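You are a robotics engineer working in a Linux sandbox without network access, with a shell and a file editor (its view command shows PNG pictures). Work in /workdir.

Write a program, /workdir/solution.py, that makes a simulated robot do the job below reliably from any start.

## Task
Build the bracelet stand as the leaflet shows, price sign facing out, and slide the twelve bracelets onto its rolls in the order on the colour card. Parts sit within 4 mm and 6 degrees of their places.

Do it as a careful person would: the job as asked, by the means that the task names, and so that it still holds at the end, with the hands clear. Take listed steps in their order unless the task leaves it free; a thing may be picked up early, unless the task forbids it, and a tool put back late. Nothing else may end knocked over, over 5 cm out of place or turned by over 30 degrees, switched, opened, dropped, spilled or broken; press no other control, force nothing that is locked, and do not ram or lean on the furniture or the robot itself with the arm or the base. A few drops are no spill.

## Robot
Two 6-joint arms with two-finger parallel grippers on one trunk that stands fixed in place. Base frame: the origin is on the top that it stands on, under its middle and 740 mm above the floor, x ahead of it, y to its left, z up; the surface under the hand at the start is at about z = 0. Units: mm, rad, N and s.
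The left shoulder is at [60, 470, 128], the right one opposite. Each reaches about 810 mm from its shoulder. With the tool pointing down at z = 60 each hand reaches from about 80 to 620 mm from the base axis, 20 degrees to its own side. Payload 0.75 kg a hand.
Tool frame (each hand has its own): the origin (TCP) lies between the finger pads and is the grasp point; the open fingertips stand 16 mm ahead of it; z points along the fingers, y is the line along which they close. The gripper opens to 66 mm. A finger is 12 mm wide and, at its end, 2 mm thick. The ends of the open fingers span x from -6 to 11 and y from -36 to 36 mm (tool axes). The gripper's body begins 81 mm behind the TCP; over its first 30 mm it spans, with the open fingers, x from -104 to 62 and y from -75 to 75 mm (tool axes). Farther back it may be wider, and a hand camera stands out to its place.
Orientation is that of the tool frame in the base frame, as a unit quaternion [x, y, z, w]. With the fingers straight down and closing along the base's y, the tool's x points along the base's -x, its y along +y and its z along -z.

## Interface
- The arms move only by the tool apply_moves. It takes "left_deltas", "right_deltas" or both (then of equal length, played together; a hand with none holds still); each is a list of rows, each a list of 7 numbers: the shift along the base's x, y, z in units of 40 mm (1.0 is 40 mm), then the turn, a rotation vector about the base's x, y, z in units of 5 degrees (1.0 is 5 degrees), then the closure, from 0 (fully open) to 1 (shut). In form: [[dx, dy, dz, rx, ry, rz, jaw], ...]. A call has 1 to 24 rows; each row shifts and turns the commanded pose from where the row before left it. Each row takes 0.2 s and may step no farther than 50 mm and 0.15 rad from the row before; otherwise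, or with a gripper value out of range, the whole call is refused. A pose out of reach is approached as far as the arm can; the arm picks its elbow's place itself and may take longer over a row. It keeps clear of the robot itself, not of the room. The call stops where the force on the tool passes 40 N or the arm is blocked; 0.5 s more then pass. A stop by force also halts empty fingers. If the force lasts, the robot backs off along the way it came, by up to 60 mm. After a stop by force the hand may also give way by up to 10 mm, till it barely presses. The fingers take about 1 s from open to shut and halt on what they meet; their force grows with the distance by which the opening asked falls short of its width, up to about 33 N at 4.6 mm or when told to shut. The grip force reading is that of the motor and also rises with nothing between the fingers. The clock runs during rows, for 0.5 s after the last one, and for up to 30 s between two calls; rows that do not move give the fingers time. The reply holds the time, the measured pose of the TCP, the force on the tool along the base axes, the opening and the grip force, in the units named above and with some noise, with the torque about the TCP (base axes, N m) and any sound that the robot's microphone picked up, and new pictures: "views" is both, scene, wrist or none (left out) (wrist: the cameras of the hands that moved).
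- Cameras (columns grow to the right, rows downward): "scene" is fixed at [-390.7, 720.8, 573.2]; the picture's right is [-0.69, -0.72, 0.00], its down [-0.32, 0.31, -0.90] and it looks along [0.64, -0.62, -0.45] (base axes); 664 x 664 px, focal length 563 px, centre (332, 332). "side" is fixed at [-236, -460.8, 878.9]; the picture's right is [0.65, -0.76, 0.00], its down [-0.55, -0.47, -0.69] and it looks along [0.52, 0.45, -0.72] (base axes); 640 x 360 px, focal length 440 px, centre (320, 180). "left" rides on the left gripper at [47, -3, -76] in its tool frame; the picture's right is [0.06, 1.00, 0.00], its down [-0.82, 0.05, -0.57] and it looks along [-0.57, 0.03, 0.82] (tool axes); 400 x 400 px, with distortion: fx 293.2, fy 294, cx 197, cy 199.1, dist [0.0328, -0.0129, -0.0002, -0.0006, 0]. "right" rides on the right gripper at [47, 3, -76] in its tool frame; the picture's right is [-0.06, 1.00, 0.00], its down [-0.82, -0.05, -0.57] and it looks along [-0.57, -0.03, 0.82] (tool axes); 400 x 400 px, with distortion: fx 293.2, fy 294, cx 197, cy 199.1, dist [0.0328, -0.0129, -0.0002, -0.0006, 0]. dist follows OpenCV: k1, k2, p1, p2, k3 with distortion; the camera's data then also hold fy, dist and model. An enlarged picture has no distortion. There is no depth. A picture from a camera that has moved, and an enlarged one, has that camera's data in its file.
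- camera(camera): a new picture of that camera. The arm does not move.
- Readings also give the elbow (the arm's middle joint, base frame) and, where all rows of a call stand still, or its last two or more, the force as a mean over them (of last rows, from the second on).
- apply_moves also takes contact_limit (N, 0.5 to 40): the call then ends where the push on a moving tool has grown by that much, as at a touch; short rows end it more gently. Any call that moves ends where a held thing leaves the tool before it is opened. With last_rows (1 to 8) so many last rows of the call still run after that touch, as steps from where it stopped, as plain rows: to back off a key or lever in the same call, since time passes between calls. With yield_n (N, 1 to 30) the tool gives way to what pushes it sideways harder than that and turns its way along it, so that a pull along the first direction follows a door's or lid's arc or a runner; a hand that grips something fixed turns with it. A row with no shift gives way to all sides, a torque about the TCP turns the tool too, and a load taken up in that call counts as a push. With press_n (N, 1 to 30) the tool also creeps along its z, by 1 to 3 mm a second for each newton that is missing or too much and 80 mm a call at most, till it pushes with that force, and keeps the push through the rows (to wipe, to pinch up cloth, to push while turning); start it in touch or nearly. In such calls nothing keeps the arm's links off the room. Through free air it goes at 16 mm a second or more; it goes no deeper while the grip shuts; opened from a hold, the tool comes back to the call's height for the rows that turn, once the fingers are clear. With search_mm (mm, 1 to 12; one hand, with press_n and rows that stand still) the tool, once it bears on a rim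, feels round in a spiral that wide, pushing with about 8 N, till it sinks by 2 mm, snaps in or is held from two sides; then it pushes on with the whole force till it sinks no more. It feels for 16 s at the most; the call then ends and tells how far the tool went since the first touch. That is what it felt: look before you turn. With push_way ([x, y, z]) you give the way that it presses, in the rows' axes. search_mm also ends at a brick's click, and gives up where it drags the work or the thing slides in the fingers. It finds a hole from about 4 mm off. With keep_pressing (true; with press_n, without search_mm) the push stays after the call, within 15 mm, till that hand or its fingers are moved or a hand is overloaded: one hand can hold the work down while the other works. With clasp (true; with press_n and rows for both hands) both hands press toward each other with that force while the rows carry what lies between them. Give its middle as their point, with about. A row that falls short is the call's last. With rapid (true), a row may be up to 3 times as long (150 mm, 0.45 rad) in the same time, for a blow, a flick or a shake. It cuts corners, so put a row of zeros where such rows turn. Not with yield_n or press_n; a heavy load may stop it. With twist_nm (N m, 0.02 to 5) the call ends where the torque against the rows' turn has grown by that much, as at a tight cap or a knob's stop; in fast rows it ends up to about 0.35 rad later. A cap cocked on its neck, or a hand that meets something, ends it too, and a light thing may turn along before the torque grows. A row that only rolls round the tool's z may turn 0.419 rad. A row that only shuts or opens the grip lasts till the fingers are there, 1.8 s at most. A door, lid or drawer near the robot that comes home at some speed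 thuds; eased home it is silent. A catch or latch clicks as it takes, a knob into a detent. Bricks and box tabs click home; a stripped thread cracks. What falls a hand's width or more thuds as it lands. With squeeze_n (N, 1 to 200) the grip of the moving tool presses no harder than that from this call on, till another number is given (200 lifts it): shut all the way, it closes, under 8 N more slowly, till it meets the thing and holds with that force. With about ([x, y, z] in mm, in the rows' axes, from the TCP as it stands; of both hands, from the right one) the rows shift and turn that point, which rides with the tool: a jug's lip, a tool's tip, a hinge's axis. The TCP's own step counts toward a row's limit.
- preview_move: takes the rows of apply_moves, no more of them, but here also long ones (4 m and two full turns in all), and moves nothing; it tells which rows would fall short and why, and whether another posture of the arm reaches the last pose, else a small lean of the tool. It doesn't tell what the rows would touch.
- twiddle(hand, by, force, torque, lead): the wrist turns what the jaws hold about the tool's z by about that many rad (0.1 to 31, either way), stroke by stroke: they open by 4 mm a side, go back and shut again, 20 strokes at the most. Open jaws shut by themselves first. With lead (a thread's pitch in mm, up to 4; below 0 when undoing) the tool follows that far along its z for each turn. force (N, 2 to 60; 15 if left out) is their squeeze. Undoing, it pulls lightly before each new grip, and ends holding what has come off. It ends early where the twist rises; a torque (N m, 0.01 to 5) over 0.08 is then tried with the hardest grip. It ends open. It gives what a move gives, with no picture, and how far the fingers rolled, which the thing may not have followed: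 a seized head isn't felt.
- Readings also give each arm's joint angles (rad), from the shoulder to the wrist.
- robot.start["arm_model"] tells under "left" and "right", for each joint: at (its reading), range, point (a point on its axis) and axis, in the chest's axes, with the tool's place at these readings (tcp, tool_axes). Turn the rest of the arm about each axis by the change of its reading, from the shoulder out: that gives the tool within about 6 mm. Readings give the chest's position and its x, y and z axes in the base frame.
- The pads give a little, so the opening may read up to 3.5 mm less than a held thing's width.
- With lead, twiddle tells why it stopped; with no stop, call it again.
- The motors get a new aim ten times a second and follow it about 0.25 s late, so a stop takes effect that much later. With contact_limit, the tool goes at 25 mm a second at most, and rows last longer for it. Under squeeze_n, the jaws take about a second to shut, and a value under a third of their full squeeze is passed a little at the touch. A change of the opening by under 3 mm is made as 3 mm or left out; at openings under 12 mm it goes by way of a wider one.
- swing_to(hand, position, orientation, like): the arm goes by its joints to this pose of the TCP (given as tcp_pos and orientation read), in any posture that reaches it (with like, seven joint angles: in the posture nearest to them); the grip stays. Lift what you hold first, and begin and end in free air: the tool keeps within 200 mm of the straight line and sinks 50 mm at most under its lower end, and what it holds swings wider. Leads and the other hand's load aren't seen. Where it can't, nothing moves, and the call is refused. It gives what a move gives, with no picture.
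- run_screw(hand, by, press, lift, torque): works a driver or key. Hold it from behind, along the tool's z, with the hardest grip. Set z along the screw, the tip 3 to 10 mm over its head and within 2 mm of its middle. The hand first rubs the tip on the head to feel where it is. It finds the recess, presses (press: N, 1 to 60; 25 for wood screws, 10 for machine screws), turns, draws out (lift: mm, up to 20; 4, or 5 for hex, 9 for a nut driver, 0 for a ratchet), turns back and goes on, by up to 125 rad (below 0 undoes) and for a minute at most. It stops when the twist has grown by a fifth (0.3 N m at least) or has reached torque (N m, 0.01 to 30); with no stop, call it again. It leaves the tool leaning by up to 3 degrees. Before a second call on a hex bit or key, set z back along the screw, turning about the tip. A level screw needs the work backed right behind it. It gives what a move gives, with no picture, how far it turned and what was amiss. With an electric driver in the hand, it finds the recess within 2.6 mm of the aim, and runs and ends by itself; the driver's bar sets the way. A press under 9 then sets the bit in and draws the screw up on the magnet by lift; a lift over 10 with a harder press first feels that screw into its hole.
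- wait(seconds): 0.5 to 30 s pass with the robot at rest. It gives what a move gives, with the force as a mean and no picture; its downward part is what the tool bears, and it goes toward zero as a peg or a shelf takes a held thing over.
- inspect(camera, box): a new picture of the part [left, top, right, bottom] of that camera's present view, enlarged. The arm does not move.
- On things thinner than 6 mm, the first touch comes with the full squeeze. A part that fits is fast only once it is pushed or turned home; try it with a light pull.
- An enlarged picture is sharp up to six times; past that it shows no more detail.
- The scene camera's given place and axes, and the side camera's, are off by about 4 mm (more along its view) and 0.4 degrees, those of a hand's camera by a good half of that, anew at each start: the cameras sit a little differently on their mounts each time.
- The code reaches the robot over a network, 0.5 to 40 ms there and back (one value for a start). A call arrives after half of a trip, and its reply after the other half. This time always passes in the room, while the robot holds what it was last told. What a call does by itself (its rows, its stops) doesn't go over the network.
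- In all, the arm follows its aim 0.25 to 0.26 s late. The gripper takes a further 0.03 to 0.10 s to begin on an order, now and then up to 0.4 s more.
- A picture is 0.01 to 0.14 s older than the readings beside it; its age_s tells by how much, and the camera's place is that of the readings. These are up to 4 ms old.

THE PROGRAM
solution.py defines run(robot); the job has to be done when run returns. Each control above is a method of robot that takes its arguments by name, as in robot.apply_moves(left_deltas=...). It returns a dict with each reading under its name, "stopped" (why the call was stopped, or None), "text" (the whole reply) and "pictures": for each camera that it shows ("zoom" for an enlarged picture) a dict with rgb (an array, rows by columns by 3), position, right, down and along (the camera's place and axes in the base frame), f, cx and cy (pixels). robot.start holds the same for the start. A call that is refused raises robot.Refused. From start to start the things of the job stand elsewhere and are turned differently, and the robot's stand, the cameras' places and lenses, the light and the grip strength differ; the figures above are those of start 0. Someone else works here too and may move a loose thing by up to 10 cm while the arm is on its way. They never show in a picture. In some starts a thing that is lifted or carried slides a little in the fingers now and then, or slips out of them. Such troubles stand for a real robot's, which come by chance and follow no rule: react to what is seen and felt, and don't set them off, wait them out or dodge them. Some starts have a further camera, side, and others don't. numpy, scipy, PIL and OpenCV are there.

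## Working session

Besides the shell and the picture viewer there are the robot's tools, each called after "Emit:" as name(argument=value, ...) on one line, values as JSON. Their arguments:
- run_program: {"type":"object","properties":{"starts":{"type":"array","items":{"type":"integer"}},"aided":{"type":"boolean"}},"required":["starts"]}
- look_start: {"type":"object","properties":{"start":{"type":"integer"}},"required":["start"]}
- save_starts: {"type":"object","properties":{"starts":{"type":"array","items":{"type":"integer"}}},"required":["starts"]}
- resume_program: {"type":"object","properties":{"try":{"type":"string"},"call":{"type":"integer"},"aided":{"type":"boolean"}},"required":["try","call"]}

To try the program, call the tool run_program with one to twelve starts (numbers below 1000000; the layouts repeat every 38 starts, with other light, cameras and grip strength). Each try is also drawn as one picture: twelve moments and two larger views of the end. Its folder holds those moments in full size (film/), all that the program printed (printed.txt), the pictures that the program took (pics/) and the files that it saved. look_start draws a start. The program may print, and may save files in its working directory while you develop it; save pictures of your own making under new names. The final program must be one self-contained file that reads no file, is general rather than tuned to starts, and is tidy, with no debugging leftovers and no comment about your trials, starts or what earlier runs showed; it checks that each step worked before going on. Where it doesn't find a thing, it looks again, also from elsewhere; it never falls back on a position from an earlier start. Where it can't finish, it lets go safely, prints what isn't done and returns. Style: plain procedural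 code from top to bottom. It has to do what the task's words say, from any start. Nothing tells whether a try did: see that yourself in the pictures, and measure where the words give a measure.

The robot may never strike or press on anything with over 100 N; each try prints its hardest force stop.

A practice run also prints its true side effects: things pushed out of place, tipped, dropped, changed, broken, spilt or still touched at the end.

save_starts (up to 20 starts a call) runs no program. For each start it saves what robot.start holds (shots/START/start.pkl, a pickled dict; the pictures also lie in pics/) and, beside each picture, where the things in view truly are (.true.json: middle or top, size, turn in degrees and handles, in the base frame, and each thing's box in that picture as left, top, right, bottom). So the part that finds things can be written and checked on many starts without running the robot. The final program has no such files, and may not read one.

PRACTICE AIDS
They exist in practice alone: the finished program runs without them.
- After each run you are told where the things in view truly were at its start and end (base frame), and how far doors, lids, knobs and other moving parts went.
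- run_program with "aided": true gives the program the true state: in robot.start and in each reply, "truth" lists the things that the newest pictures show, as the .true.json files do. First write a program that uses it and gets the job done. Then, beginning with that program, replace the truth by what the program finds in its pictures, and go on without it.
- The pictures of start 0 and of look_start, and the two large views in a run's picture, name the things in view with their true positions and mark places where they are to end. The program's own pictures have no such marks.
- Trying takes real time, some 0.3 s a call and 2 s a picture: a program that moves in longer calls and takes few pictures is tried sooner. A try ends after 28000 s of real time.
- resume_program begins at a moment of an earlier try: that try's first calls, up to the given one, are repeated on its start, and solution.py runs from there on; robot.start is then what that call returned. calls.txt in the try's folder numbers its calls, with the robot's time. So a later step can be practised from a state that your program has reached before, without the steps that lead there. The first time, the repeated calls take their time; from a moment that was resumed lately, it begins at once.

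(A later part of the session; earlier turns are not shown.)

Emit:
run_program(starts=[419,420,422,423,424,426,427,428,430,431,432,435])

```text
start 419: the program ran to its end; ended at 1632 s after 660 calls; force stops 0; side effects: none; picture: runs/062_start419/film.png
truly, at the start (base frame, mm): weighted stand base middle [384.0, 30.0, 15.0], turned -89.0 degrees; short oak post middle [521.0, 232.0, 57.0], turned -92.0 degrees; velvet roll middle [377.0, -312.0, 21.0], turned -95.0 degrees; studded bracelet middle [417.0, 399.0, 10.0], turned 58.0 degrees; studded bracelet middle [549.0, 119.0, 10.0], turned -60.0 degrees; studded bracelet middle [180.0, -29.0, 10.0], turned -18.0 degrees; studded bracelet middle [378.0, -113.0, 10.0], turned 8.0 degrees; studded bracelet middle [168.0, -184.0, 10.0], turned -128.0 degrees; studded bracelet middle [590.0, -29.0, 10.0], turned -44.0 degrees; tall oak post middle [523.0, 296.0, 95.0], turned -92.0 degrees; velvet roll middle [478.0, -222.0, 21.0], turned 89.0 degrees; studded bracelet middle [99.0, 287.0, 10.0], turned 47.0 degrees; studded bracelet middle [197.0, 313.0, 10.0], turned -144.0 degrees; studded bracelet middle [166.0, 148.0, 10.0], turned -95.0 degrees; studded bracelet middle [290.0, -325.0, 32.0], turned -90.0 degrees; studded bracelet middle [256.0, -409.0, 10.0], turned 180.0 degrees
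truly, at the end (base frame, mm): weighted stand base middle [384.0, 30.0, 15.0], turned -89.0 degrees; short oak post middle [349.0, 29.0, 61.0], turned -179.0 degrees; velvet roll middle [348.0, 29.0, 116.0], turned 90.0 degrees; studded bracelet middle [349.0, 100.0, 109.0], turned 90.0 degrees; studded bracelet middle [349.0, 80.0, 109.0], turned 90.0 degrees; studded bracelet middle [349.0, 57.0, 109.0], turned 90.0 degrees; studded bracelet middle [348.0, 0.0, 109.0], turned -90.0 degrees; studded bracelet middle [348.0, -21.0, 109.0], turned -91.0 degrees; studded bracelet middle [348.0, -43.0, 109.0], turned -90.0 degrees; tall oak post middle [448.0, 31.0, 99.0], turned -89.0 degrees; velvet roll middle [448.0, 31.0, 191.0], turned 91.0 degrees; studded bracelet middle [447.0, 103.0, 184.0], turned 91.0 degrees; studded bracelet middle [447.0, 79.0, 184.0], turned 91.0 degrees; studded bracelet middle [448.0, 59.0, 184.0], turned 90.0 degrees; studded bracelet middle [449.0, 2.0, 184.0], turned 91.0 degrees; studded bracelet middle [449.0, -19.0, 184.0], turned -89.0 degrees
Moving the purple bracelet to a handier spot.
The stand is built.

start 420: the program did not end by itself; ended at 111 s after 57 calls; force stops 0; side effects: none; picture: runs/062_start420/film.png
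truly, at the start (base frame, mm): weighted stand base middle [419.0, -16.0, 15.0], turned 177.0 degrees; short oak post middle [399.0, 148.0, 57.0], turned -73.0 degrees; velvet roll middle [375.0, -318.0, 21.0], turned -89.0 degrees; studded bracelet middle [381.0, 294.0, 10.0], turned 28.0 degrees; studded bracelet middle [318.0, 445.0, 10.0], turned 122.0 degrees; studded bracelet middle [236.0, 62.0, 10.0], turned -139.0 degrees; studded bracelet middle [256.0, -430.0, 10.0], turned -99.0 degrees; studded bracelet middle [145.0, -237.0, 10.0], turned 176.0 degrees; studded bracelet middle [354.0, -194.0, 10.0], turned 27.0 degrees; tall oak post middle [380.0, 209.0, 95.0], turned -73.0 degrees; velvet roll middle [459.0, -307.0, 21.0], turned 105.0 degrees; studded bracelet middle [499.0, 281.0, 10.0], turned 144.0 degrees; studded bracelet middle [536.0, 367.0, 10.0], turned -37.0 degrees; studded bracelet middle [87.0, 271.0, 10.0], turned -85.0 degrees; studded bracelet middle [142.0, -319.0, 10.0], turned 81.0 degrees; studded bracelet middle [223.0, -49.0, 10.0], turned 100.0 degrees
truly, at the end (base frame, mm): weighted stand base middle [419.0, -16.0, 15.0], turned 177.0 degrees; short oak post middle [399.0, 148.0, 57.0], turned -73.0 degrees; velvet roll middle [375.0, -318.0, 21.0], turned -89.0 degrees; studded bracelet middle [381.0, 294.0, 10.0], turned 28.0 degrees; studded bracelet middle [318.0, 445.0, 10.0], turned 122.0 degrees; studded bracelet middle [236.0, 62.0, 10.0], turned -139.0 degrees; studded bracelet middle [256.0, -430.0, 10.0], turned -99.0 degrees; studded bracelet middle [145.0, -237.0, 10.0], turned 176.0 degrees; studded bracelet middle [354.0, -194.0, 10.0], turned 27.0 degrees; tall oak post middle [380.0, 209.0, 95.0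], turned -73.0 degrees; velvet roll middle [459.0, -307.0, 21.0], turned 105.0 degrees; studded bracelet middle [499.0, 281.0, 10.0], turned 144.0 degrees; studded bracelet middle [536.0, 367.0, 10.0], turned -37.0 degrees; studded bracelet middle [87.0, 271.0, 10.0], turned -85.0 degrees; studded bracelet middle [142.0, -319.0, 10.0], turned 81.0 degrees; studded bracelet middle [223.0, -49.0, 10.0], turned 100.0 degrees

start 422: the program ran to its end; ended at 1827 s after 734 calls; force stops 0; side effects: none; picture: runs/062_start422/film.png
truly, at the start (base frame, mm): weighted stand base middle [386.0, -53.0, 15.0], turned 89.0 degrees; short oak post middle [543.0, 213.0, 57.0], turned -70.0 degrees; velvet roll middle [398.0, -238.0, 21.0], turned -92.0 degrees; studded bracelet middle [442.0, 291.0, 10.0], turned 84.0 degrees; studded bracelet middle [440.0, 183.0, 10.0], turned 178.0 degrees; studded bracelet middle [171.0, 296.0, 10.0], turned 26.0 degrees; studded bracelet middle [138.0, -248.0, 10.0], turned -135.0 degrees; studded bracelet middle [396.0, -414.0, 10.0], turned 98.0 degrees; studded bracelet middle [304.0, -200.0, 32.0], turned -82.0 degrees; tall oak post middle [521.0, 273.0, 95.0], turned -70.0 degrees; velvet roll middle [472.0, -252.0, 21.0], turned -92.0 degrees; studded bracelet middle [315.0, 96.0, 10.0], turned -73.0 degrees; studded bracelet middle [109.0, 88.0, 10.0], turned 131.0 degrees; studded bracelet middle [310.0, 458.0, 10.0], turned -28.0 degrees; studded bracelet middle [221.0, -411.0, 10.0], turned -133.0 degrees; studded bracelet middle [493.0, 88.0, 10.0], turned -60.0 degrees
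truly, at the end (base frame, mm): weighted stand base middle [291.0, -33.0, 15.0], turned 61.0 degrees; short oak post middle [322.0, -50.0, 61.0], turned -119.0 degrees; velvet roll middle [322.0, -50.0, 116.0], turned 61.0 degrees; studded bracelet middle [257.0, 41.0, 184.0], turned 61.0 degrees; studded bracelet middle [268.0, 61.0, 184.0], turned 61.0 degrees; studded bracelet middle [247.0, 23.0, 184.0], turned 61.0 degrees; studded bracelet middle [199.0, -64.0, 184.0], turned -120.0 degrees; studded bracelet middle [219.0, -27.0, 184.0], turned -119.0 degrees; studded bracelet middle [209.0, -45.0, 184.0], turned -120.0 degrees; tall oak post middle [234.0, -2.0, 99.0], turned -119.0 degrees; velvet roll middle [233.0, -2.0, 191.0], turned -119.0 degrees; studded bracelet middle [336.0, -25.0, 109.0], turned 61.0 degrees; studded bracelet middle [357.0, 14.0, 109.0], turned 61.0 degrees; studded bracelet middle [347.0, -5.0, 109.0], turned 62.0 degrees; studded bracelet middle [308.0, -74.0, 109.0], turned -119.0 degrees; studded bracelet middle [287.0, -112.0, 109.0], turned -119.0 degrees
Moving the roll to a handier spot.
Looking for the base
Moving the sign to a handier spot.
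Trying again: the sign is not where it was
Moving the sign to a handier spot.
The stand is built.

start 423: the program ran to its end; ended at 1854 s after 755 calls; force stops 0; side effects: none; picture: runs/062_start423/film.png
truly, at the start (base frame, mm): weighted stand base middle [193.0, 103.0, 15.0], turned 61.0 degrees; short oak post middle [521.0, 314.0, 57.0], turned -109.0 degrees; velvet roll middle [395.0, -150.0, 21.0], turned -90.0 degrees; studded bracelet middle [397.0, 424.0, 10.0], turned 70.0 degrees; studded bracelet middle [510.0, 166.0, 10.0], turned 123.0 degrees; studded bracelet middle [406.0, 312.0, 10.0], turned 64.0 degrees; studded bracelet middle [349.0, -128.0, 28.0], turned 177.0 degrees; studded bracelet middle [532.0, 71.0, 10.0], turned -106.0 degrees; studded bracelet middle [178.0, -211.0, 10.0], turned 15.0 degrees; tall oak post middle [541.0, 375.0, 95.0], turned -109.0 degrees; velvet roll middle [481.0, -168.0, 21.0], turned -72.0 degrees; studded bracelet middle [92.0, 295.0, 10.0], turned 164.0 degrees; studded bracelet middle [335.0, 522.0, 10.0], turned -151.0 degrees; studded bracelet middle [383.0, 115.0, 10.0], turned 179.0 degrees; studded bracelet middle [282.0, -319.0, 10.0], turned -22.0 degrees; studded bracelet middle [391.0, 33.0, 10.0], turned 131.0 degrees
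truly, at the end (base frame, mm): weighted stand base middle [201.0, 32.0, 15.0], turned 91.0 degrees; short oak post middle [236.0, 33.0, 61.0], turned 1.0 degrees; velvet roll middle [136.0, 30.0, 191.0], turned -89.0 degrees; studded bracelet middle [134.0, 79.0, 184.0], turned 91.0 degrees; studded bracelet middle [134.0, 100.0, 184.0], turned 91.0 degrees; studded bracelet middle [135.0, 58.0, 184.0], turned 91.0 degrees; studded bracelet middle [137.0, -43.0, 184.0], turned -89.0 degrees; studded bracelet middle [136.0, 1.0, 184.0], turned -90.0 degrees; studded bracelet middle [137.0, -23.0, 184.0], turned -89.0 degrees; tall oak post middle [136.0, 30.0, 99.0], turned -179.0 degrees; velvet roll middle [236.0, 33.0, 116.0], turned -89.0 degrees; studded bracelet middle [236.0, 61.0, 109.0], turned 90.0 degrees; studded bracelet middle [235.0, 106.0, 109.0], turned 91.0 degrees; studded bracelet middle [235.0, 83.0, 109.0], turned 93.0 degrees; studded bracelet middle [237.0, 6.0, 109.0], turned -89.0 degrees; studded bracelet middle [238.0, -38.0, 109.0], turned -89.0 degrees
Looking for the base
Moving the orange bracelet to a handier spot.
Moving the sign to a handier spot.
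Trying again: the sign is out of reach
Trying again: the sign is not where it was
Looking for the sign
The stand is built.

start 424: the program did not end by itself; ended at 107 s after 56 calls; force stops 0; side effects: none; picture: runs/062_start424/film.png
truly, at the start (base frame, mm): weighted stand base middle [395.0, 0.0, 15.0], turned -90.0 degrees; short oak post middle [474.0, 131.0, 57.0], turned -81.0 degrees; velvet roll middle [385.0, -204.0, 21.0], turned -92.0 degrees; studded bracelet middle [367.0, 455.0, 10.0], turned -97.0 degrees; studded bracelet middle [305.0, 120.0, 10.0], turned 44.0 degrees; studded bracelet middle [176.0, 361.0, 10.0], turned -137.0 degrees; studded bracelet middle [293.0, -237.0, 32.0], turned -90.0 degrees; studded bracelet middle [133.0, -292.0, 10.0], turned -110.0 degrees; studded bracelet middle [293.0, -207.0, 32.0], turned -90.0 degrees; tall oak post middle [464.0, 194.0, 95.0], turned -81.0 degrees; velvet roll middle [456.0, -267.0, 21.0], turned 84.0 degrees; studded bracelet middle [599.0, 330.0, 10.0], turned 110.0 degrees; studded bracelet middle [490.0, 337.0, 10.0], turned -53.0 degrees; studded bracelet middle [194.0, 189.0, 10.0], turned 136.0 degrees; studded bracelet middle [317.0, -437.0, 10.0], turned -19.0 degrees; studded bracelet middle [216.0, -260.0, 10.0], turned -156.0 degrees
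truly, at the end (base frame, mm): weighted stand base middle [395.0, 0.0, 15.0], turned -90.0 degrees; short oak post middle [474.0, 131.0, 57.0], turned -81.0 degrees; velvet roll middle [385.0, -204.0, 21.0], turned -92.0 degrees; studded bracelet middle [367.0, 455.0, 10.0], turned -97.0 degrees; studded bracelet middle [305.0, 120.0, 10.0], turned 44.0 degrees; studded bracelet middle [176.0, 361.0, 10.0], turned -137.0 degrees; studded bracelet middle [293.0, -237.0, 32.0], turned -90.0 degrees; studded bracelet middle [133.0, -292.0, 10.0], turned -110.0 degrees; studded bracelet middle [293.0, -207.0, 32.0], turned -90.0 degrees; tall oak post middle [464.0, 194.0, 95.0], turned -81.0 degrees; velvet roll middle [456.0, -267.0, 21.0], turned 84.0 degrees; studded bracelet middle [599.0, 330.0, 10.0], turned 110.0 degrees; studded bracelet middle [490.0, 337.0, 10.0], turned -53.0 degrees; studded bracelet middle [194.0, 189.0, 10.0], turned 136.0 degrees; studded bracelet middle [317.0, -437.0, 10.0], turned -19.0 degrees; studded bracelet middle [216.0, -260.0, 10.0], turned -156.0 degrees

start 426: the program ran to its end; ended at 1615 s after 665 calls; force stops 0; side effects: none; picture: runs/062_start426/film.png
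truly, at the start (base frame, mm): weighted stand base middle [366.0, -27.0, 15.0], turned -85.0 degrees; short oak post middle [539.0, 221.0, 57.0], turned -75.0 degrees; velvet roll middle [369.0, -234.0, 21.0], turned -89.0 degrees; studded bracelet middle [387.0, 276.0, 10.0], turned 70.0 degrees; studded bracelet middle [388.0, 398.0, 10.0], turned 148.0 degrees; studded bracelet middle [179.0, 184.0, 10.0], turned -8.0 degrees; studded bracelet middle [290.0, -235.0, 32.0], turned -90.0 degrees; studded bracelet middle [178.0, -275.0, 10.0], turned -122.0 degrees; studded bracelet middle [140.0, -161.0, 10.0], turned -127.0 degrees; tall oak post middle [522.0, 283.0, 95.0], turned -75.0 degrees; velvet roll middle [451.0, -249.0, 21.0], turned -87.0 degrees; studded bracelet middle [478.0, 119.0, 10.0], turned -60.0 degrees; studded bracelet middle [382.0, 152.0, 10.0], turned -5.0 degrees; studded bracelet middle [191.0, 304.0, 10.0], turned -149.0 degrees; studded bracelet middle [251.0, -392.0, 10.0], turned 121.0 degrees; studded bracelet middle [412.0, -437.0, 10.0], turned -16.0 degrees
truly, at the end (base frame, mm): weighted stand base middle [366.0, -27.0, 15.0], turned -85.0 degrees; short oak post middle [331.0, -30.0, 61.0], turned -175.0 degrees; velvet roll middle [331.0, -30.0, 116.0], turned -85.0 degrees; studded bracelet middle [325.0, 41.0, 109.0], turned 95.0 degrees; studded bracelet middle [327.0, 19.0, 109.0], turned 95.0 degrees; studded bracelet middle [329.0, -3.0, 109.0], turned 95.0 degrees; studded bracelet middle [333.0, -58.0, 109.0], turned -85.0 degrees; studded bracelet middle [335.0, -80.0, 109.0], turned -85.0 degrees; studded bracelet middle [337.0, -102.0, 109.0], turned -85.0 degrees; tall oak post middle [431.0, -22.0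, 99.0], turned -175.0 degrees; velvet roll middle [431.0, -21.0, 191.0], turned -85.0 degrees; studded bracelet middle [424.0, 52.0, 184.0], turned 95.0 degrees; studded bracelet middle [426.0, 26.0, 184.0], turned 95.0 degrees; studded bracelet middle [428.0, 6.0, 184.0], turned 96.0 degrees; studded bracelet middle [433.0, -50.0, 184.0], turned -85.0 degrees; studded bracelet middle [435.0, -71.0, 184.0], turned -85.0 degrees
Trying again: the roll does not go in
Trying again: the roll has slid in the hand
The stand is built.

start 427: the program ran to its end; ended at 1875 s after 740 calls; force stops 0; side effects: none; picture: runs/062_start427/film.png
truly, at the start (base frame, mm): weighted stand base middle [345.0, 50.0, 15.0], turned -90.0 degrees; short oak post middle [408.0, 319.0, 57.0], turned -87.0 degrees; velvet roll middle [359.0, -162.0, 21.0], turned -90.0 degrees; studded bracelet middle [137.0, 327.0, 10.0], turned -113.0 degrees; studded bracelet middle [393.0, 181.0, 10.0], turned -161.0 degrees; studded bracelet middle [159.0, 83.0, 28.0], turned 54.0 degrees; studded bracelet middle [261.0, -186.0, 32.0], turned -93.0 degrees; studded bracelet middle [139.0, -31.0, 10.0], turned 47.0 degrees; studded bracelet middle [79.0, -241.0, 10.0], turned -119.0 degrees; tall oak post middle [405.0, 383.0, 95.0], turned -87.0 degrees; velvet roll middle [420.0, -200.0, 21.0], turned -90.0 degrees; studded bracelet middle [324.0, 281.0, 10.0], turned 135.0 degrees; studded bracelet middle [328.0, 356.0, 10.0], turned -142.0 degrees; studded bracelet middle [217.0, 506.0, 10.0], turned 34.0 degrees; studded bracelet middle [129.0, -124.0, 10.0], turned -15.0 degrees; studded bracelet middle [292.0, -56.0, 10.0], turned 33.0 degrees
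truly, at the end (base frame, mm): weighted stand base middle [345.0, 50.0, 15.0], turned -90.0 degrees; short oak post middle [310.0, 50.0, 61.0], turned 180.0 degrees; velvet roll middle [410.0, 50.0, 191.0], turned -90.0 degrees; studded bracelet middle [310.0, 122.0, 109.0], turned 90.0 degrees; studded bracelet middle [310.0, 100.0, 109.0], turned 90.0 degrees; studded bracelet middle [310.0, 76.0, 109.0], turned 90.0 degrees; studded bracelet middle [310.0, 22.0, 109.0], turned -90.0 degrees; studded bracelet middle [310.0, 1.0, 109.0], turned -90.0 degrees; studded bracelet middle [310.0, -22.0, 109.0], turned -90.0 degrees; tall oak post middle [410.0, 50.0, 99.0], turned 90.0 degrees; velvet roll middle [310.0, 50.0, 116.0], turned -90.0 degrees; studded bracelet middle [410.0, 125.0, 184.0], turned 91.0 degrees; studded bracelet middle [410.0, 99.0, 184.0], turned 91.0 degrees; studded bracelet middle [410.0, 79.0, 184.0], turned 92.0 degrees; studded bracelet middle [410.0, 22.0, 184.0], turned -90.0 degrees; studded bracelet middle [410.0, 1.0, 184.0], turned -89.0 degrees
Moving the orange bracelet to a handier spot.
Moving the teal bracelet to a handier spot.
The stand is built.

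start 428: the program ran to its end; ended at 1635 s after 652 calls; force stops 0; side effects: none; picture: runs/062_start428/film.png
truly, at the start (base frame, mm): weighted stand base middle [335.0, 52.0, 15.0], turned -96.0 degrees; short oak post middle [473.0, 286.0, 57.0], turned -115.0 degrees; velvet roll middle [357.0, -140.0, 21.0], turned 92.0 degrees; studded bracelet middle [335.0, 455.0, 10.0], turned 137.0 degrees; studded bracelet middle [381.0, 178.0, 10.0], turned -112.0 degrees; studded bracelet middle [381.0, 373.0, 10.0], turned -177.0 degrees; studded bracelet middle [292.0, -387.0, 10.0], turned 84.0 degrees; studded bracelet middle [347.0, -283.0, 10.0], turned 170.0 degrees; studded bracelet middle [72.0, -161.0, 10.0], turned 107.0 degrees; tall oak post middle [500.0, 344.0, 95.0], turned -115.0 degrees; velvet roll middle [453.0, -228.0, 21.0], turned -92.0 degrees; studded bracelet middle [309.0, 192.0, 10.0], turned 59.0 degrees; studded bracelet middle [532.0, 98.0, 10.0], turned -17.0 degrees; studded bracelet middle [466.0, 191.0, 10.0], turned 78.0 degrees; studded bracelet middle [435.0, -87.0, 10.0], turned 93.0 degrees; studded bracelet middle [126.0, -68.0, 10.0], turned -132.0 degrees
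truly, at the end (base frame, mm): weighted stand base middle [335.0, 52.0, 15.0], turned -96.0 degrees; short oak post middle [301.0, 55.0, 61.0], turned 174.0 degrees; velvet roll middle [300.0, 56.0, 116.0], turned 84.0 degrees; studded bracelet middle [308.0, 127.0, 109.0], turned 84.0 degrees; studded bracelet middle [306.0, 105.0, 109.0], turned 84.0 degrees; studded bracelet middle [303.0, 83.0, 109.0], turned 84.0 degrees; studded bracelet middle [297.0, 27.0, 109.0], turned -97.0 degrees; studded bracelet middle [295.0, 6.0, 109.0], turned -96.0 degrees; studded bracelet middle [293.0, -15.0, 109.0], turned -96.0 degrees; tall oak post middle [400.0, 45.0, 99.0], turned 84.0 degrees; velvet roll middle [400.0, 45.0, 191.0], turned -96.0 degrees; studded bracelet middle [407.0, 118.0, 184.0], turned 84.0 degrees; studded bracelet middle [405.0, 94.0, 184.0], turned 85.0 degrees; studded bracelet middle [403.0, 72.0, 184.0], turned 84.0 degrees; studded bracelet middle [397.0, 17.0, 184.0], turned -96.0 degrees; studded bracelet middle [395.0, -5.0, 184.0], turned -97.0 degrees
Trying again: the short post is not where it was
The stand is built.

start 430: the program ran to its end; ended at 1706 s after 666 calls; force stops 0; side effects: none; picture: runs/062_start430/film.png
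truly, at the start (base frame, mm): weighted stand base middle [425.0, 16.0, 15.0], turned -93.0 degrees; short oak post middle [485.0, 147.0, 57.0], turned -60.0 degrees; velvet roll middle [404.0, -220.0, 21.0], turned -88.0 degrees; studded bracelet middle [198.0, 378.0, 10.0], turned -121.0 degrees; studded bracelet middle [176.0, 56.0, 10.0], turned -84.0 degrees; studded bracelet middle [524.0, 391.0, 10.0], turned 0.0 degrees; studded bracelet middle [129.0, -178.0, 10.0], turned -99.0 degrees; studded bracelet middle [130.0, -65.0, 10.0], turned 143.0 degrees; studded bracelet middle [349.0, -298.0, 28.0], turned 179.0 degrees; tall oak post middle [453.0, 202.0, 95.0], turned -60.0 degrees; velvet roll middle [481.0, -249.0, 21.0], turned -90.0 degrees; studded bracelet middle [395.0, 360.0, 10.0], turned 68.0 degrees; studded bracelet middle [151.0, 238.0, 10.0], turned -89.0 degrees; studded bracelet middle [298.0, 460.0, 10.0], turned 87.0 degrees; studded bracelet middle [197.0, -366.0, 10.0], turned 39.0 degrees; studded bracelet middle [290.0, -175.0, 32.0], turned -90.0 degrees
truly, at the end (base frame, mm): weighted stand base middle [425.0, 16.0, 15.0], turned -93.0 degrees; short oak post middle [390.0, 18.0, 61.0], turned 177.0 degrees; velvet roll middle [390.0, 17.0, 116.0], turned -93.0 degrees; studded bracelet middle [394.0, 89.0, 109.0], turned 85.0 degrees; studded bracelet middle [393.0, 67.0, 109.0], turned 86.0 degrees; studded bracelet middle [392.0, 46.0, 109.0], turned 87.0 degrees; studded bracelet middle [388.0, -11.0, 109.0], turned -93.0 degrees; studded bracelet middle [387.0, -33.0, 109.0], turned -93.0 degrees; studded bracelet middle [386.0, -54.0, 109.0], turned -93.0 degrees; tall oak post middle [490.0, 12.0, 99.0], turned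 177.0 degrees; velvet roll middle [490.0, 12.0, 191.0], turned -93.0 degrees; studded bracelet middle [494.0, 84.0, 184.0], turned 86.0 degrees; studded bracelet middle [492.0, 62.0, 184.0], turned 88.0 degrees; studded bracelet middle [491.0, 40.0, 184.0], turned 87.0 degrees; studded bracelet middle [488.0, -14.0, 184.0], turned -93.0 degrees; studded bracelet middle [487.0, -39.0, 184.0], turned -94.0 degrees
Trying again: the fingers do not get to the teal bracelet
The stand is built.

start 431: the program ran to its end; ended at 1865 s after 764 calls; force stops 0; side effects: none; picture: runs/062_start431/film.png
truly, at the start (base frame, mm): weighted stand base middle [395.0, 100.0, 15.0], turned -90.0 degrees; short oak post middle [490.0, 318.0, 57.0], turned -90.0 degrees; velvet roll middle [395.0, -150.0, 21.0], turned -90.0 degrees; studded bracelet middle [305.0, 530.0, 10.0], turned -124.0 degrees; studded bracelet middle [531.0, 469.0, 10.0], turned 72.0 degrees; studded bracelet middle [398.0, 253.0, 10.0], turned 109.0 degrees; studded bracelet middle [470.0, -13.0, 10.0], turned 94.0 degrees; studded bracelet middle [366.0, -321.0, 10.0], turned 137.0 degrees; studded bracelet middle [326.0, -25.0, 10.0], turned -150.0 degrees; tall oak post middle [490.0, 382.0, 95.0], turned -90.0 degrees; velvet roll middle [469.0, -202.0, 21.0], turned -80.0 degrees; studded bracelet middle [574.0, 276.0, 10.0], turned 102.0 degrees; studded bracelet middle [395.0, 344.0, 10.0], turned 59.0 degrees; studded bracelet middle [163.0, 216.0, 10.0], turned -73.0 degrees; studded bracelet middle [190.0, -288.0, 10.0], turned 56.0 degrees; studded bracelet middle [182.0, -88.0, 10.0], turned 179.0 degrees
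truly, at the end (base frame, mm): weighted stand base middle [395.0, 100.0, 15.0], turned -90.0 degrees; short oak post middle [360.0, 100.0, 61.0], turned 180.0 degrees; velvet roll middle [460.0, 100.0, 191.0], turned -90.0 degrees; studded bracelet middle [361.0, 172.0, 109.0], turned 90.0 degrees; studded bracelet middle [460.0, 29.0, 184.0], turned 92.0 degrees; studded bracelet middle [360.0, 128.0, 109.0], turned 89.0 degrees; studded bracelet middle [359.0, 72.0, 109.0], turned -91.0 degrees; studded bracelet middle [359.0, 51.0, 109.0], turned -91.0 degrees; studded bracelet middle [359.0, 29.0, 109.0], turned -90.0 degrees; tall oak post middle [460.0, 100.0, 99.0], turned -90.0 degrees; velvet roll middle [360.0, 100.0, 116.0], turned -91.0 degrees; studded bracelet middle [460.0, 172.0, 184.0], turned 91.0 degrees; studded bracelet middle [460.0, 149.0, 184.0], turned 90.0 degrees; studded bracelet middle [460.0, 128.0, 184.0], turned 89.0 degrees; studded bracelet middle [460.0, 73.0, 184.0], turned -91.0 degrees; studded bracelet middle [460.0, 51.0, 184.0], turned -90.0 degrees
Moving the red bracelet to a handier spot.
Moving the roll to a handier spot.
Moving the orange bracelet to a handier spot.
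Moving the sign to a handier spot.
The stand is built.

start 432: the program ran to its end; ended at 1915 s after 767 calls; force stops 0; side effects: none; picture: runs/062_start432/film.png
truly, at the start (base frame, mm): weighted stand base middle [395.0, 0.0, 15.0], turned -90.0 degrees; short oak post middle [507.0, 237.0, 57.0], turned -93.0 degrees; velvet roll middle [395.0, -250.0, 21.0], turned -90.0 degrees; studded bracelet middle [393.0, 133.0, 10.0], turned -10.0 degrees; studded bracelet middle [340.0, 419.0, 10.0], turned 67.0 degrees; studded bracelet middle [264.0, 118.0, 10.0], turned 8.0 degrees; studded bracelet middle [290.0, -235.0, 32.0], turned -90.0 degrees; studded bracelet middle [114.0, -278.0, 10.0], turned -2.0 degrees; studded bracelet middle [544.0, -84.0, 10.0], turned 38.0 degrees; tall oak post middle [511.0, 301.0, 95.0], turned -93.0 degrees; velvet roll middle [480.0, -257.0, 21.0], turned -93.0 degrees; studded bracelet middle [395.0, 262.0, 10.0], turned 142.0 degrees; studded bracelet middle [577.0, 80.0, 10.0], turned 178.0 degrees; studded bracelet middle [196.0, 203.0, 10.0], turned 22.0 degrees; studded bracelet middle [314.0, -422.0, 10.0], turned 13.0 degrees; studded bracelet middle [331.0, -126.0, 10.0], turned 14.0 degrees
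truly, at the end (base frame, mm): weighted stand base middle [395.0, 0.0, 15.0], turned -90.0 degrees; short oak post middle [360.0, 0.0, 61.0], turned 180.0 degrees; velvet roll middle [360.0, 0.0, 116.0], turned 90.0 degrees; studded bracelet middle [460.0, -49.0, 184.0], turned 90.0 degrees; studded bracelet middle [360.0, 50.0, 109.0], turned 90.0 degrees; studded bracelet middle [360.0, 28.0, 109.0], turned 89.0 degrees; studded bracelet middle [360.0, -27.0, 109.0], turned 89.0 degrees; studded bracelet middle [360.0, -49.0, 109.0], turned -88.0 degrees; studded bracelet middle [360.0, -72.0, 109.0], turned 90.0 degrees; tall oak post middle [460.0, 0.0, 99.0], turned -90.0 degrees; velvet roll middle [460.0, 1.0, 191.0], turned -89.0 degrees; studded bracelet middle [459.0, 73.0, 184.0], turned 91.0 degrees; studded bracelet middle [459.0, 50.0, 184.0], turned 91.0 degrees; studded bracelet middle [459.0, 28.0, 184.0], turned 90.0 degrees; studded bracelet middle [460.0, -27.0, 184.0], turned -90.0 degrees; studded bracelet middle [361.0, 71.0, 109.0], turned 90.0 degrees
Moving the purple bracelet to a handier spot.
Moving the teal bracelet to a handier spot.
Moving the purple bracelet to a handier spot.
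Moving the teal bracelet to a handier spot.
Trying again: the sign does not go in
The stand is built.

start 435: the program ran to its end; ended at 2153 s after 873 calls; force stops 0; side effects: none; picture: runs/062_start435/film.png
truly, at the start (base frame, mm): weighted stand base middle [389.0, -83.0, 15.0], turned 23.0 degrees; short oak post middle [462.0, 101.0, 57.0], turned -90.0 degrees; velvet roll middle [403.0, -335.0, 21.0], turned -94.0 degrees; studded bracelet middle [479.0, 272.0, 10.0], turned -21.0 degrees; studded bracelet middle [98.0, 210.0, 28.0], turned -113.0 degrees; studded bracelet middle [564.0, 42.0, 10.0], turned -165.0 degrees; studded bracelet middle [313.0, -350.0, 32.0], turned -89.0 degrees; studded bracelet middle [349.0, -535.0, 10.0], turned -13.0 degrees; studded bracelet middle [554.0, -66.0, 10.0], turned -118.0 degrees; tall oak post middle [463.0, 165.0, 95.0], turned -90.0 degrees; velvet roll middle [468.0, -343.0, 21.0], turned -89.0 degrees; studded bracelet middle [395.0, 280.0, 10.0], turned -81.0 degrees; studded bracelet middle [356.0, 368.0, 10.0], turned -157.0 degrees; studded bracelet middle [187.0, -66.0, 10.0], turned -116.0 degrees; studded bracelet middle [118.0, -288.0, 10.0], turned -110.0 degrees; studded bracelet middle [212.0, -221.0, 10.0], turned -152.0 degrees
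truly, at the end (base frame, mm): weighted stand base middle [343.0, -69.0, 15.0], turned 36.0 degrees; short oak post middle [364.0, -98.0, 61.0], turned -144.0 degrees; velvet roll middle [364.0, -98.0, 116.0], turned -144.0 degrees; studded bracelet middle [345.0, 13.0, 184.0], turned 36.0 degrees; studded bracelet middle [364.0, 26.0, 184.0], turned -144.0 degrees; studded bracelet middle [328.0, 0.0, 184.0], turned -146.0 degrees; studded bracelet middle [385.0, -82.0, 109.0], turned -144.0 degrees; studded bracelet middle [404.0, -68.0, 109.0], turned -143.0 degrees; studded bracelet middle [264.0, -46.0, 184.0], turned -144.0 degrees; tall oak post middle [304.0, -17.0, 99.0], turned -144.0 degrees; velvet roll middle [304.0, -17.0, 191.0], turned -144.0 degrees; studded bracelet middle [247.0, -58.0, 184.0], turned -144.0 degrees; studded bracelet middle [421.0, -55.0, 109.0], turned 35.0 degrees; studded bracelet middle [281.0, -34.0, 184.0], turned -143.0 degrees; studded bracelet middle [341.0, -114.0, 109.0], turned -145.0 degrees; studded bracelet middle [307.0, -139.0, 109.0], turned -143.0 degrees
Looking for the base
Moving the yellow bracelet to a handier spot.
Moving the green bracelet to a handier spot.
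Trying again: the right arm was stopped on its way
The roll has slipped out.
Looking for the roll
Moving the red bracelet to a handier spot.
Moving the sign to a handier spot.
The stand is built.
```

```bash
cd /workdir; for s in 420 424; do d=runs/062_start$s; ls -la $d; cat $d/printed.txt; tail -8 $d/calls.txt; ls $d/pics | tail -6; done; free -m; nproc; cat /sys/fs/cgroup/memory.max /sys/fs/cgroup/memory.peak /sys/fs/cgroup/memory.events 2>/dev/null; dmesg 2>/dev/null | tail -5; df -h /workdir /tmp; ls -ld --time-style=full-iso runs/062*
```

```text
total 1064
drwxr-xr-x   4 agent agent   4096 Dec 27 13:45 .
drwxr-xr-x 211 agent agent  12288 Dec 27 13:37 ..
-rw-r--r--   1 agent agent   1108 Jan  1  1970 calls.txt
drwxr-xr-x   2 agent agent   4096 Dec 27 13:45 film
-rw-r--r--   1 agent agent 953497 Jan  1  1970 film.png
drwxr-xr-x   2 agent agent   4096 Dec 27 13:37 pics
-rw-r--r--   1 agent agent      0 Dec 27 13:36 printed.txt
-rw-r--r--   1 agent agent 102445 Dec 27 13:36 solution.py
50 90.1 s camera
51 94.0 s apply_moves
52 94.0 s camera
53 98.4 s apply_moves
54 98.4 s camera
55 103.7 s apply_moves
56 105.7 s apply_moves
57 110.7 s apply_moves
063_right.json
063_right.png
066_right.json
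066_right.png
068_right.json
068_right.png
total 1168
drwxr-xr-x   4 agent agent    4096 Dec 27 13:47 .
drwxr-xr-x 211 agent agent   12288 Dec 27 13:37 ..
-rw-r--r--   1 agent agent    1086 Jan  1  1970 calls.txt
drwxr-xr-x   2 agent agent    4096 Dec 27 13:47 film
-rw-r--r--   1 agent agent 1059997 Jan  1  1970 film.png
drwxr-xr-x   2 agent agent    4096 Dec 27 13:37 pics
-rw-r--r--   1 agent agent       0 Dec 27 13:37 printed.txt
-rw-r--r--   1 agent agent  102445 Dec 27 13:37 solution.py
49 90.3 s apply_moves
50 92.2 s apply_moves
51 92.3 s camera
52 94.8 s apply_moves
53 94.8 s camera
54 100.1 s apply_moves
55 102.0 s apply_moves
56 107.5 s apply_moves
060_right.json
060_right.png
064_right.json
064_right.png
066_right.json
066_right.png
               total        used        free      shared  buff/cache   available
Mem:            3984         413        3354          13         488        3571
Swap:              0           0           0
2
Filesystem      Size  Used Avail Use% Mounted on
/dev/vda        252G   18G   65G  22% /
/dev/vda        252G   18G   65G  22% /
drwxr-xr-x 4 agent agent 4096 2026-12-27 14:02:31.241706358 +0000 runs/062_start419
drwxr-xr-x 4 agent agent 4096 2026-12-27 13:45:05.125656347 +0000 runs/062_start420
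drwxr-xr-x 4 agent agent 4096 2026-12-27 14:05:19.349714394 +0000 runs/062_start422
drwxr-xr-x 4 agent agent 4096 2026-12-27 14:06:08.601716749 +0000 runs/062_start423
drwxr-xr-x 4 agent agent 4096 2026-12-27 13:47:32.097663373 +0000 runs/062_start424
drwxr-xr-x 4 agent agent 4096 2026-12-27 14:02:51.121707308 +0000 runs/062_start426
drwxr-xr-x 4 agent agent 4096 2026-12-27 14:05:18.901714373 +0000 runs/062_start427
drwxr-xr-x 4 agent agent 4096 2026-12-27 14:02:51.749707338 +0000 runs/062_start428
drwxr-xr-x 4 agent agent 4096 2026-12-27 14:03:39.373709615 +0000 runs/062_start430
drwxr-xr-x 4 agent agent 4096 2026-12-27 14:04:59.433713442 +0000 runs/062_start431
drwxr-xr-x 4 agent agent 4096 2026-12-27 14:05:46.977715715 +0000 runs/062_start432
drwxr-xr-x 4 agent agent 4096 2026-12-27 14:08:22.633723156 +0000 runs/062_start435
```

```bash
cd /workdir; cat src/g_survey.py src/d_find.py
```

```text
# ---------------------------------------------------------------- getting to know the table

# Bearing toward the middle, distance out, pitch and height of the views over the table.
SURVEYS = ([(68, 250, 72, 350), (48, 170, 72, 350), (20, 170, 72, 350), (-12, 170, 72, 350),
            (-3, 340, 62, 350), (22, 340, 62, 350), (45, 340, 62, 350)],
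           [(58, 330, 76, 340), (85, 230, 72, 350), (35, 140, 78, 330), (0, 140, 78, 330), (-22, 170, 72, 350),
            (8, 410, 70, 350), (34, 410, 70, 350)])
STOCK = ([('card', None), ('leaflet', None), ('full holder', None)] + [('roll', None), ('rack', None)] * 2
         + [('bracelet', colour) for colour in COLOURS] * 2 + [('sign', None)])


def survey(views):
    """Pictures of the table from both hands, high above everything on it."""
    pictures = []
    for hand in HANDS if len(THINGS) > 3 else ():
        go_home(hand)
        set_jaw(hand, 66)
    for view in views:
        play({hand: leg(hand, joints(hand), survey_joints(hand, *view)) for hand in HANDS})
        pictures += [look(hand) for hand in HANDS]
    play({hand: leg(hand, joints(hand), HOME[hand]) for hand in HANDS})
    return pictures


def base_views(hand, centre, count):
    """Pictures of the base from postures that differ as much as they can."""
    postures, pictures = viewpoints(hand, centre, (290, 380), (45, 60, 75, 88))[0], []
    chosen = [HOME[hand]]
    for _ in range(min(count, len(postures))):
        chosen.append(postures[cdist(postures, chosen, 'seuclidean', V=[0.3, 0.5, 0.5, 1, 0.5, 3]).min(1).argmax()])
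    for q in sorted(chosen[1:], key=lambda q: q[5]):
        if route(hand, q) is not None:
            travel(hand, q)
            pictures.append(look(hand))
    go_home(hand)
    return pictures


def get_bearings():
    """Calibrates cameras and arms, and finds the base. Gives the pictures taken."""
    add_thing('trunk', LYING)
    for hand in HANDS:
        add_thing('foot', frame(SHOULDER[hand] * (1, 1, 0) + 55 * Z) @ LYING)
    play({hand: leg(hand, joints(hand), joints(hand) + (0, -0.2, 0.05, 0, 0, 0)) for hand in HANDS})
    pictures = survey(SURVEYS[0])
    for hand in HANDS:
        own = [picture for picture in pictures if picture['hand'] == hand]
        measure_table_tint(hand, own)
        calibrate_mount(hand, own[:4])
    for picture in pictures:
        picture['pose'] = forward(picture['hand'], picture['joints']) @ CAMERA_MOUNT[picture['hand']]
        picture['free'] = free_pixels(picture)
    pose = calibrate_joints(pictures)
    if pose is None:
        pictures += survey(SURVEYS[1])
        pose = calibrate_joints(pictures)
    if pose is None:
        raise Setback('the base was not found')
    LIMITS.update(floor=175, wall=620)
    for hand in HANDS:
        pictures += base_views(hand, pose[:3, 3], 6)
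    LIMITS.update(floor=0, wall=WALL)
    add_thing('base', calibrate_joints(pictures))
    return pictures


def take_stock(pictures, wanted):
    """Finds the wanted things on the table, and looks again from elsewhere for those that it misses."""
    missing = list(wanted)
    for views in ((), SURVEYS[1], SURVEYS[0]):
        pictures += survey(views)
        for kind, colour in list(missing):
            finder = {'leaflet': find_leaflet, 'full holder': find_holder}.get(kind)
            pose = finder(pictures) if finder else find(kind, pictures, colour)
            LOG('found', kind, colour, None if pose is None else pose[:3, 3].round())
            if pose is not None:
                missing.remove((kind, colour))
                for part, place in IN_HOLDER.items() if kind == 'full holder' else [(kind, (0, 0, 0))]:
                    add_thing(part, pose @ frame(place), colour)
        if all(kind == 'rack' for kind, _ in missing):
            return
    print('Not found:', ', '.join(name_of({'kind': kind, 'colour': colour}) for kind, colour in missing))


# ---------------------------------------------------------------- finding things

TABLE_LOW, TABLE_HIGH = np.array([-30, -640]), np.array([720, 640])
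SPOTS = 70
# Places on the table beside a rack, which must not be pale.
BESIDE_RACK = np.array([(x, y, -7) for x in range(-90, 91, 20) for y in (-50, 50)])


def paint_spots(kind, colour):
    """Points scattered through a thing, by the paint that shows there."""
    sizes = np.array([np.dot(half, np.roll(half, 1)) for _, _, half, _ in PARTS[kind]]) ** 0.5
    spots = {}
    for (_, centre, half, name), count in zip(PARTS[kind], SPOTS * sizes / sizes.sum()):
        cloud = centre + RANDOM.uniform(-1, 1, (900, 3)) * (np.array(half) - 0.8)
        cloud = cloud[distance_to({'kind': kind, 'pose': np.eye(4)}, cloud) < -0.7][:int(count) + 1]
        spots[name or colour] = np.vstack([spots.get(name or colour, np.zeros((0, 3))), cloud])
    return dict(spots, bare=BESIDE_RACK) if kind == 'rack' else spots


def evidence(picture, name, known, slack=5):
    """For each pixel: 1 if it shows a paint that no known thing accounts for, -1 if another, 0 if unsure."""
    layer = cv2.blur(2 * cv2.dilate(paint(picture, name), np.ones((slack, slack), np.uint8)) - 1, (slack, slack))
    covered, owned = np.zeros((2,) + layer.shape, np.uint8)
    for thing in known:
        for form, centre, half, _ in PARTS[thing['kind']]:
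            pixels, depth = project(picture, apply(thing['pose'], corners_of(form, centre, half)))
            if (depth > 40).sum() > 3:
                hull = cv2.convexHull(pixels[depth > 40].astype(np.int32))
                mask = covered if name in COLOURS and name != thing['colour'] and thing['kind'] not in ('card', 'leaflet') else owned
                cv2.fillConvexPoly(mask, hull, 1)
                cv2.polylines(mask, [hull], True, 1, 2 * slack if mask is owned else 1)
    for pixel, depth, radius in zip(*project(picture, picture['balls'][0]), picture['balls'][1]):
        if depth > 40:
            cv2.circle(owned, tuple(int(v) for v in pixel), int((radius + 5) * picture['f'] / depth), 1, -1)
    return np.where(covered, layer.clip(0), layer).clip(max=name != 'bare') * (picture['free'] & (owned == 0))


def paint_scores(poses, spots, pictures, layers):
    """For each picture and pose, from -1 to 1, how well the spots fall on their paints."""
    points = {name: apply(poses, cloud).astype(np.float32) for name, cloud in spots.items()}
    return np.array([sum(pixel_values(layer[name], project(picture, points[name])[0]).sum(-1) for name in spots)
                     for picture, layer in zip(pictures, layers)]) / SPOTS


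def on_table(places, rest):
    """Poses from rows of x, y and heading."""
    return frame(places * (1, 1, 0), places * (0, 0, 1)) @ rest


def place_of(pose, rest=np.eye(4)):
    """x, y and heading of a pose that rests on the table."""
    flat = pose[:3, :3] @ rest[:3, :3].T
    return np.r_[pose[:2, 3], np.arctan2(flat[1, 0] - flat[0, 1], flat[0, 0] + flat[1, 1])]


def likely_places(kind, rest, spots, pictures, layers):
    """A few distinct places where a resting thing would cover its paints best."""
    size, main = radius_of(kind), max(spots, key=lambda name: len(spots[name]))
    seeds = [np.zeros((0, 2))]
    for picture, layer in zip(pictures, layers):
        pixels, eye = np.argwhere(layer[main] > 0.6)[:, ::-1], picture['pose'][:3, 3]
        rays = np.c_[(pixels - picture['centre']) / picture['f'], np.ones(len(pixels))] @ picture['pose'][:3, :3].T
        seeds.append((eye + rays * (rest[2, 3] - eye[2]) / np.minimum(rays[:, 2:], -0.01))[:, :2])
    seeds = np.vstack(seeds)
    seeds = np.unique((seeds[((seeds > TABLE_LOW) & (seeds < TABLE_HIGH)).all(1)] / 5).round(), axis=0) * 5
    if len(seeds) < 5:
        return []

    def score(places):
        facing = np.where(np.sin(places[..., 2]) < -0.6, 0, 9) if kind == 'card' else 0
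        return paint_scores(on_table(places, rest), spots, pictures, layers).sum(0) - facing

    count = int(np.clip(12 * len(seeds), 1000, 5000))
    places = np.c_[RANDOM.choice(seeds, count) + RANDOM.normal(0, size / 2.5, (count, 2)), RANDOM.uniform(-np.pi, np.pi, count)]
    scores = score(places)
    for keep, scatter in ((24, 0.2), (16, 0.12), (8, 0.08), (5, 0.05), (4, 0.03), (3, 0.015)):
        places = distinct(places[np.argsort(-scores)], size, keep)
        tries = places + RANDOM.normal(0, scatter, (36, len(places), 3)) * (size, size, 1.5)
        tries[0], tries[1] = places, places + (0, 0, np.pi)
        scores = score(tries)
        places, scores = tries[scores.argmax(0), np.arange(len(places))], scores.max(0)
    return [on_table(place, rest) for place, value in zip(places, scores) if value > max(0.3, 0.7 * scores.max())]


def distinct(places, size, count):
    kept = []
    while len(places) and len(kept) < count:
        kept.append(places[0])
        places = places[(norm(places[:, :2] - places[0, :2], axis=1) > size / 3) | (np.cos(places[:, 2] - places[0, 2]) < 0.85)]
    return np.array(kept)


def find(kind, pictures, colour=None, known=None, spread=(4, 4, 3, 1, 1, 5), level=True, floor=0):
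    """The pose of a thing that is not among the known ones, or None. It rests on the table, or a floor that much higher."""
    spots, known = paint_spots(kind, colour), THINGS if known is None else known
    layers = [{name: evidence(picture, name, known) for name in spots} for picture in pictures]
    best, best_score = None, 0
    for rest in [frame(floor * Z) @ rest for rest in RESTS.get(kind, [])]:
        for pose in likely_places(kind, rest, spots, pictures, layers):
            if any((twin['kind'], twin['colour']) == (kind, colour) and norm((twin['pose'] - pose)[:3, 3]) < 25 for twin in known):
                continue
            scores = paint_scores(pose, spots, pictures, layers)
            clearest = np.argmax(scores / np.sqrt([norm(picture['pose'][:3, 3] - pose[:3, 3]) for picture in pictures]))
            motion, share, _ = align([{'kind': kind, 'colour': colour, 'pose': pose}], [pictures[clearest]], spread, known)
            LOG('  find', kind, colour, pose[:3, 3].round(), round(place_of(pose, rest)[2] / DEG), 'sum %.2f max %.2f share %.2f' % (scores.sum(), scores.max(), share))
            if share > 0.55 and scores[clearest] > 0.3 and scores.sum() * share ** 2 > best_score:
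                best, best_score = motion @ pose, scores.sum() * share ** 2
                if level:
                    eye = pictures[clearest]['pose'][:3, 3]
                    best[:3, 3] += (best[:3, 3] - eye) * (rest[2, 3] - best[2, 3]) / (best[2, 3] - eye[2])
                    best = on_table(place_of(best, rest), rest)
    return best


def find_holder(pictures):
    """The pose of the holder with the posts in it, turned so that oak shows where the tall post ends."""
    pose = find('full holder', pictures)
    if pose is not None:
        ways = pose @ turn(Z, np.array([0, np.pi]))
        ends = apply(ways, IN_HOLDER['tall post'] + RANDOM.uniform((-4, -4, 25), (4, 4, 75), (30, 3)))
        votes = [sum((pixel_values(paint(picture, 'oak'), project(picture, end)[0]) - 0.6) @ in_sight(picture, end, [])
                     for picture in pictures) for end in ends]
        LOG('holder', np.round(votes))
        return ways[np.argmax(votes)]


def find_leaflet(pictures):
    """The leaflet's pose: where a long strip of the table is hidden by paper, with none before or beside it."""
    def grid(xs, ys):
        return np.stack(np.meshgrid(xs, ys, 0., indexing='ij'), -1)[:, :, 0]

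    cells, window = grid(np.arange(300, 800, 5), np.arange(-800, 800, 5)), grid(*[np.arange(-290, 291, 5)] * 2)
    votes = np.array([pixel_values(evidence(picture, 'pale', THINGS), project(picture, cells)[0]) for picture in pictures])
    paper, best = votes.sum(0) / (np.abs(votes).sum(0) + 1), (0.7, None)
    for heading in np.arange(-120, -59, 1.5) * DEG:
        x, y, _ = np.moveaxis(apply(turn(Z, -heading), window), -1, 0)
        strip = (np.abs(x) < 210) & (np.abs(y + 44) < 30)
        beside = (np.abs(x) < 260) & (np.abs(y + 64) < 50) & ~strip
        scores = cv2.filter2D(paper, -1, strip / strip.sum() - beside / beside.sum(), borderType=cv2.BORDER_CONSTANT)
        if scores.max() > best[0]:
            best = scores.max(), on_table(cells.reshape(-1, 3)[scores.argmax()] + heading * Z, RESTS['leaflet'][0])
    LOG('leaflet', best[0])
    if best[1] is not None:
        return align([{'kind': 'sheet', 'colour': None, 'pose': best[1]}], pictures, (10, 10, 1, 0.3, 0.3, 1.5))[0] @ best[1]
```

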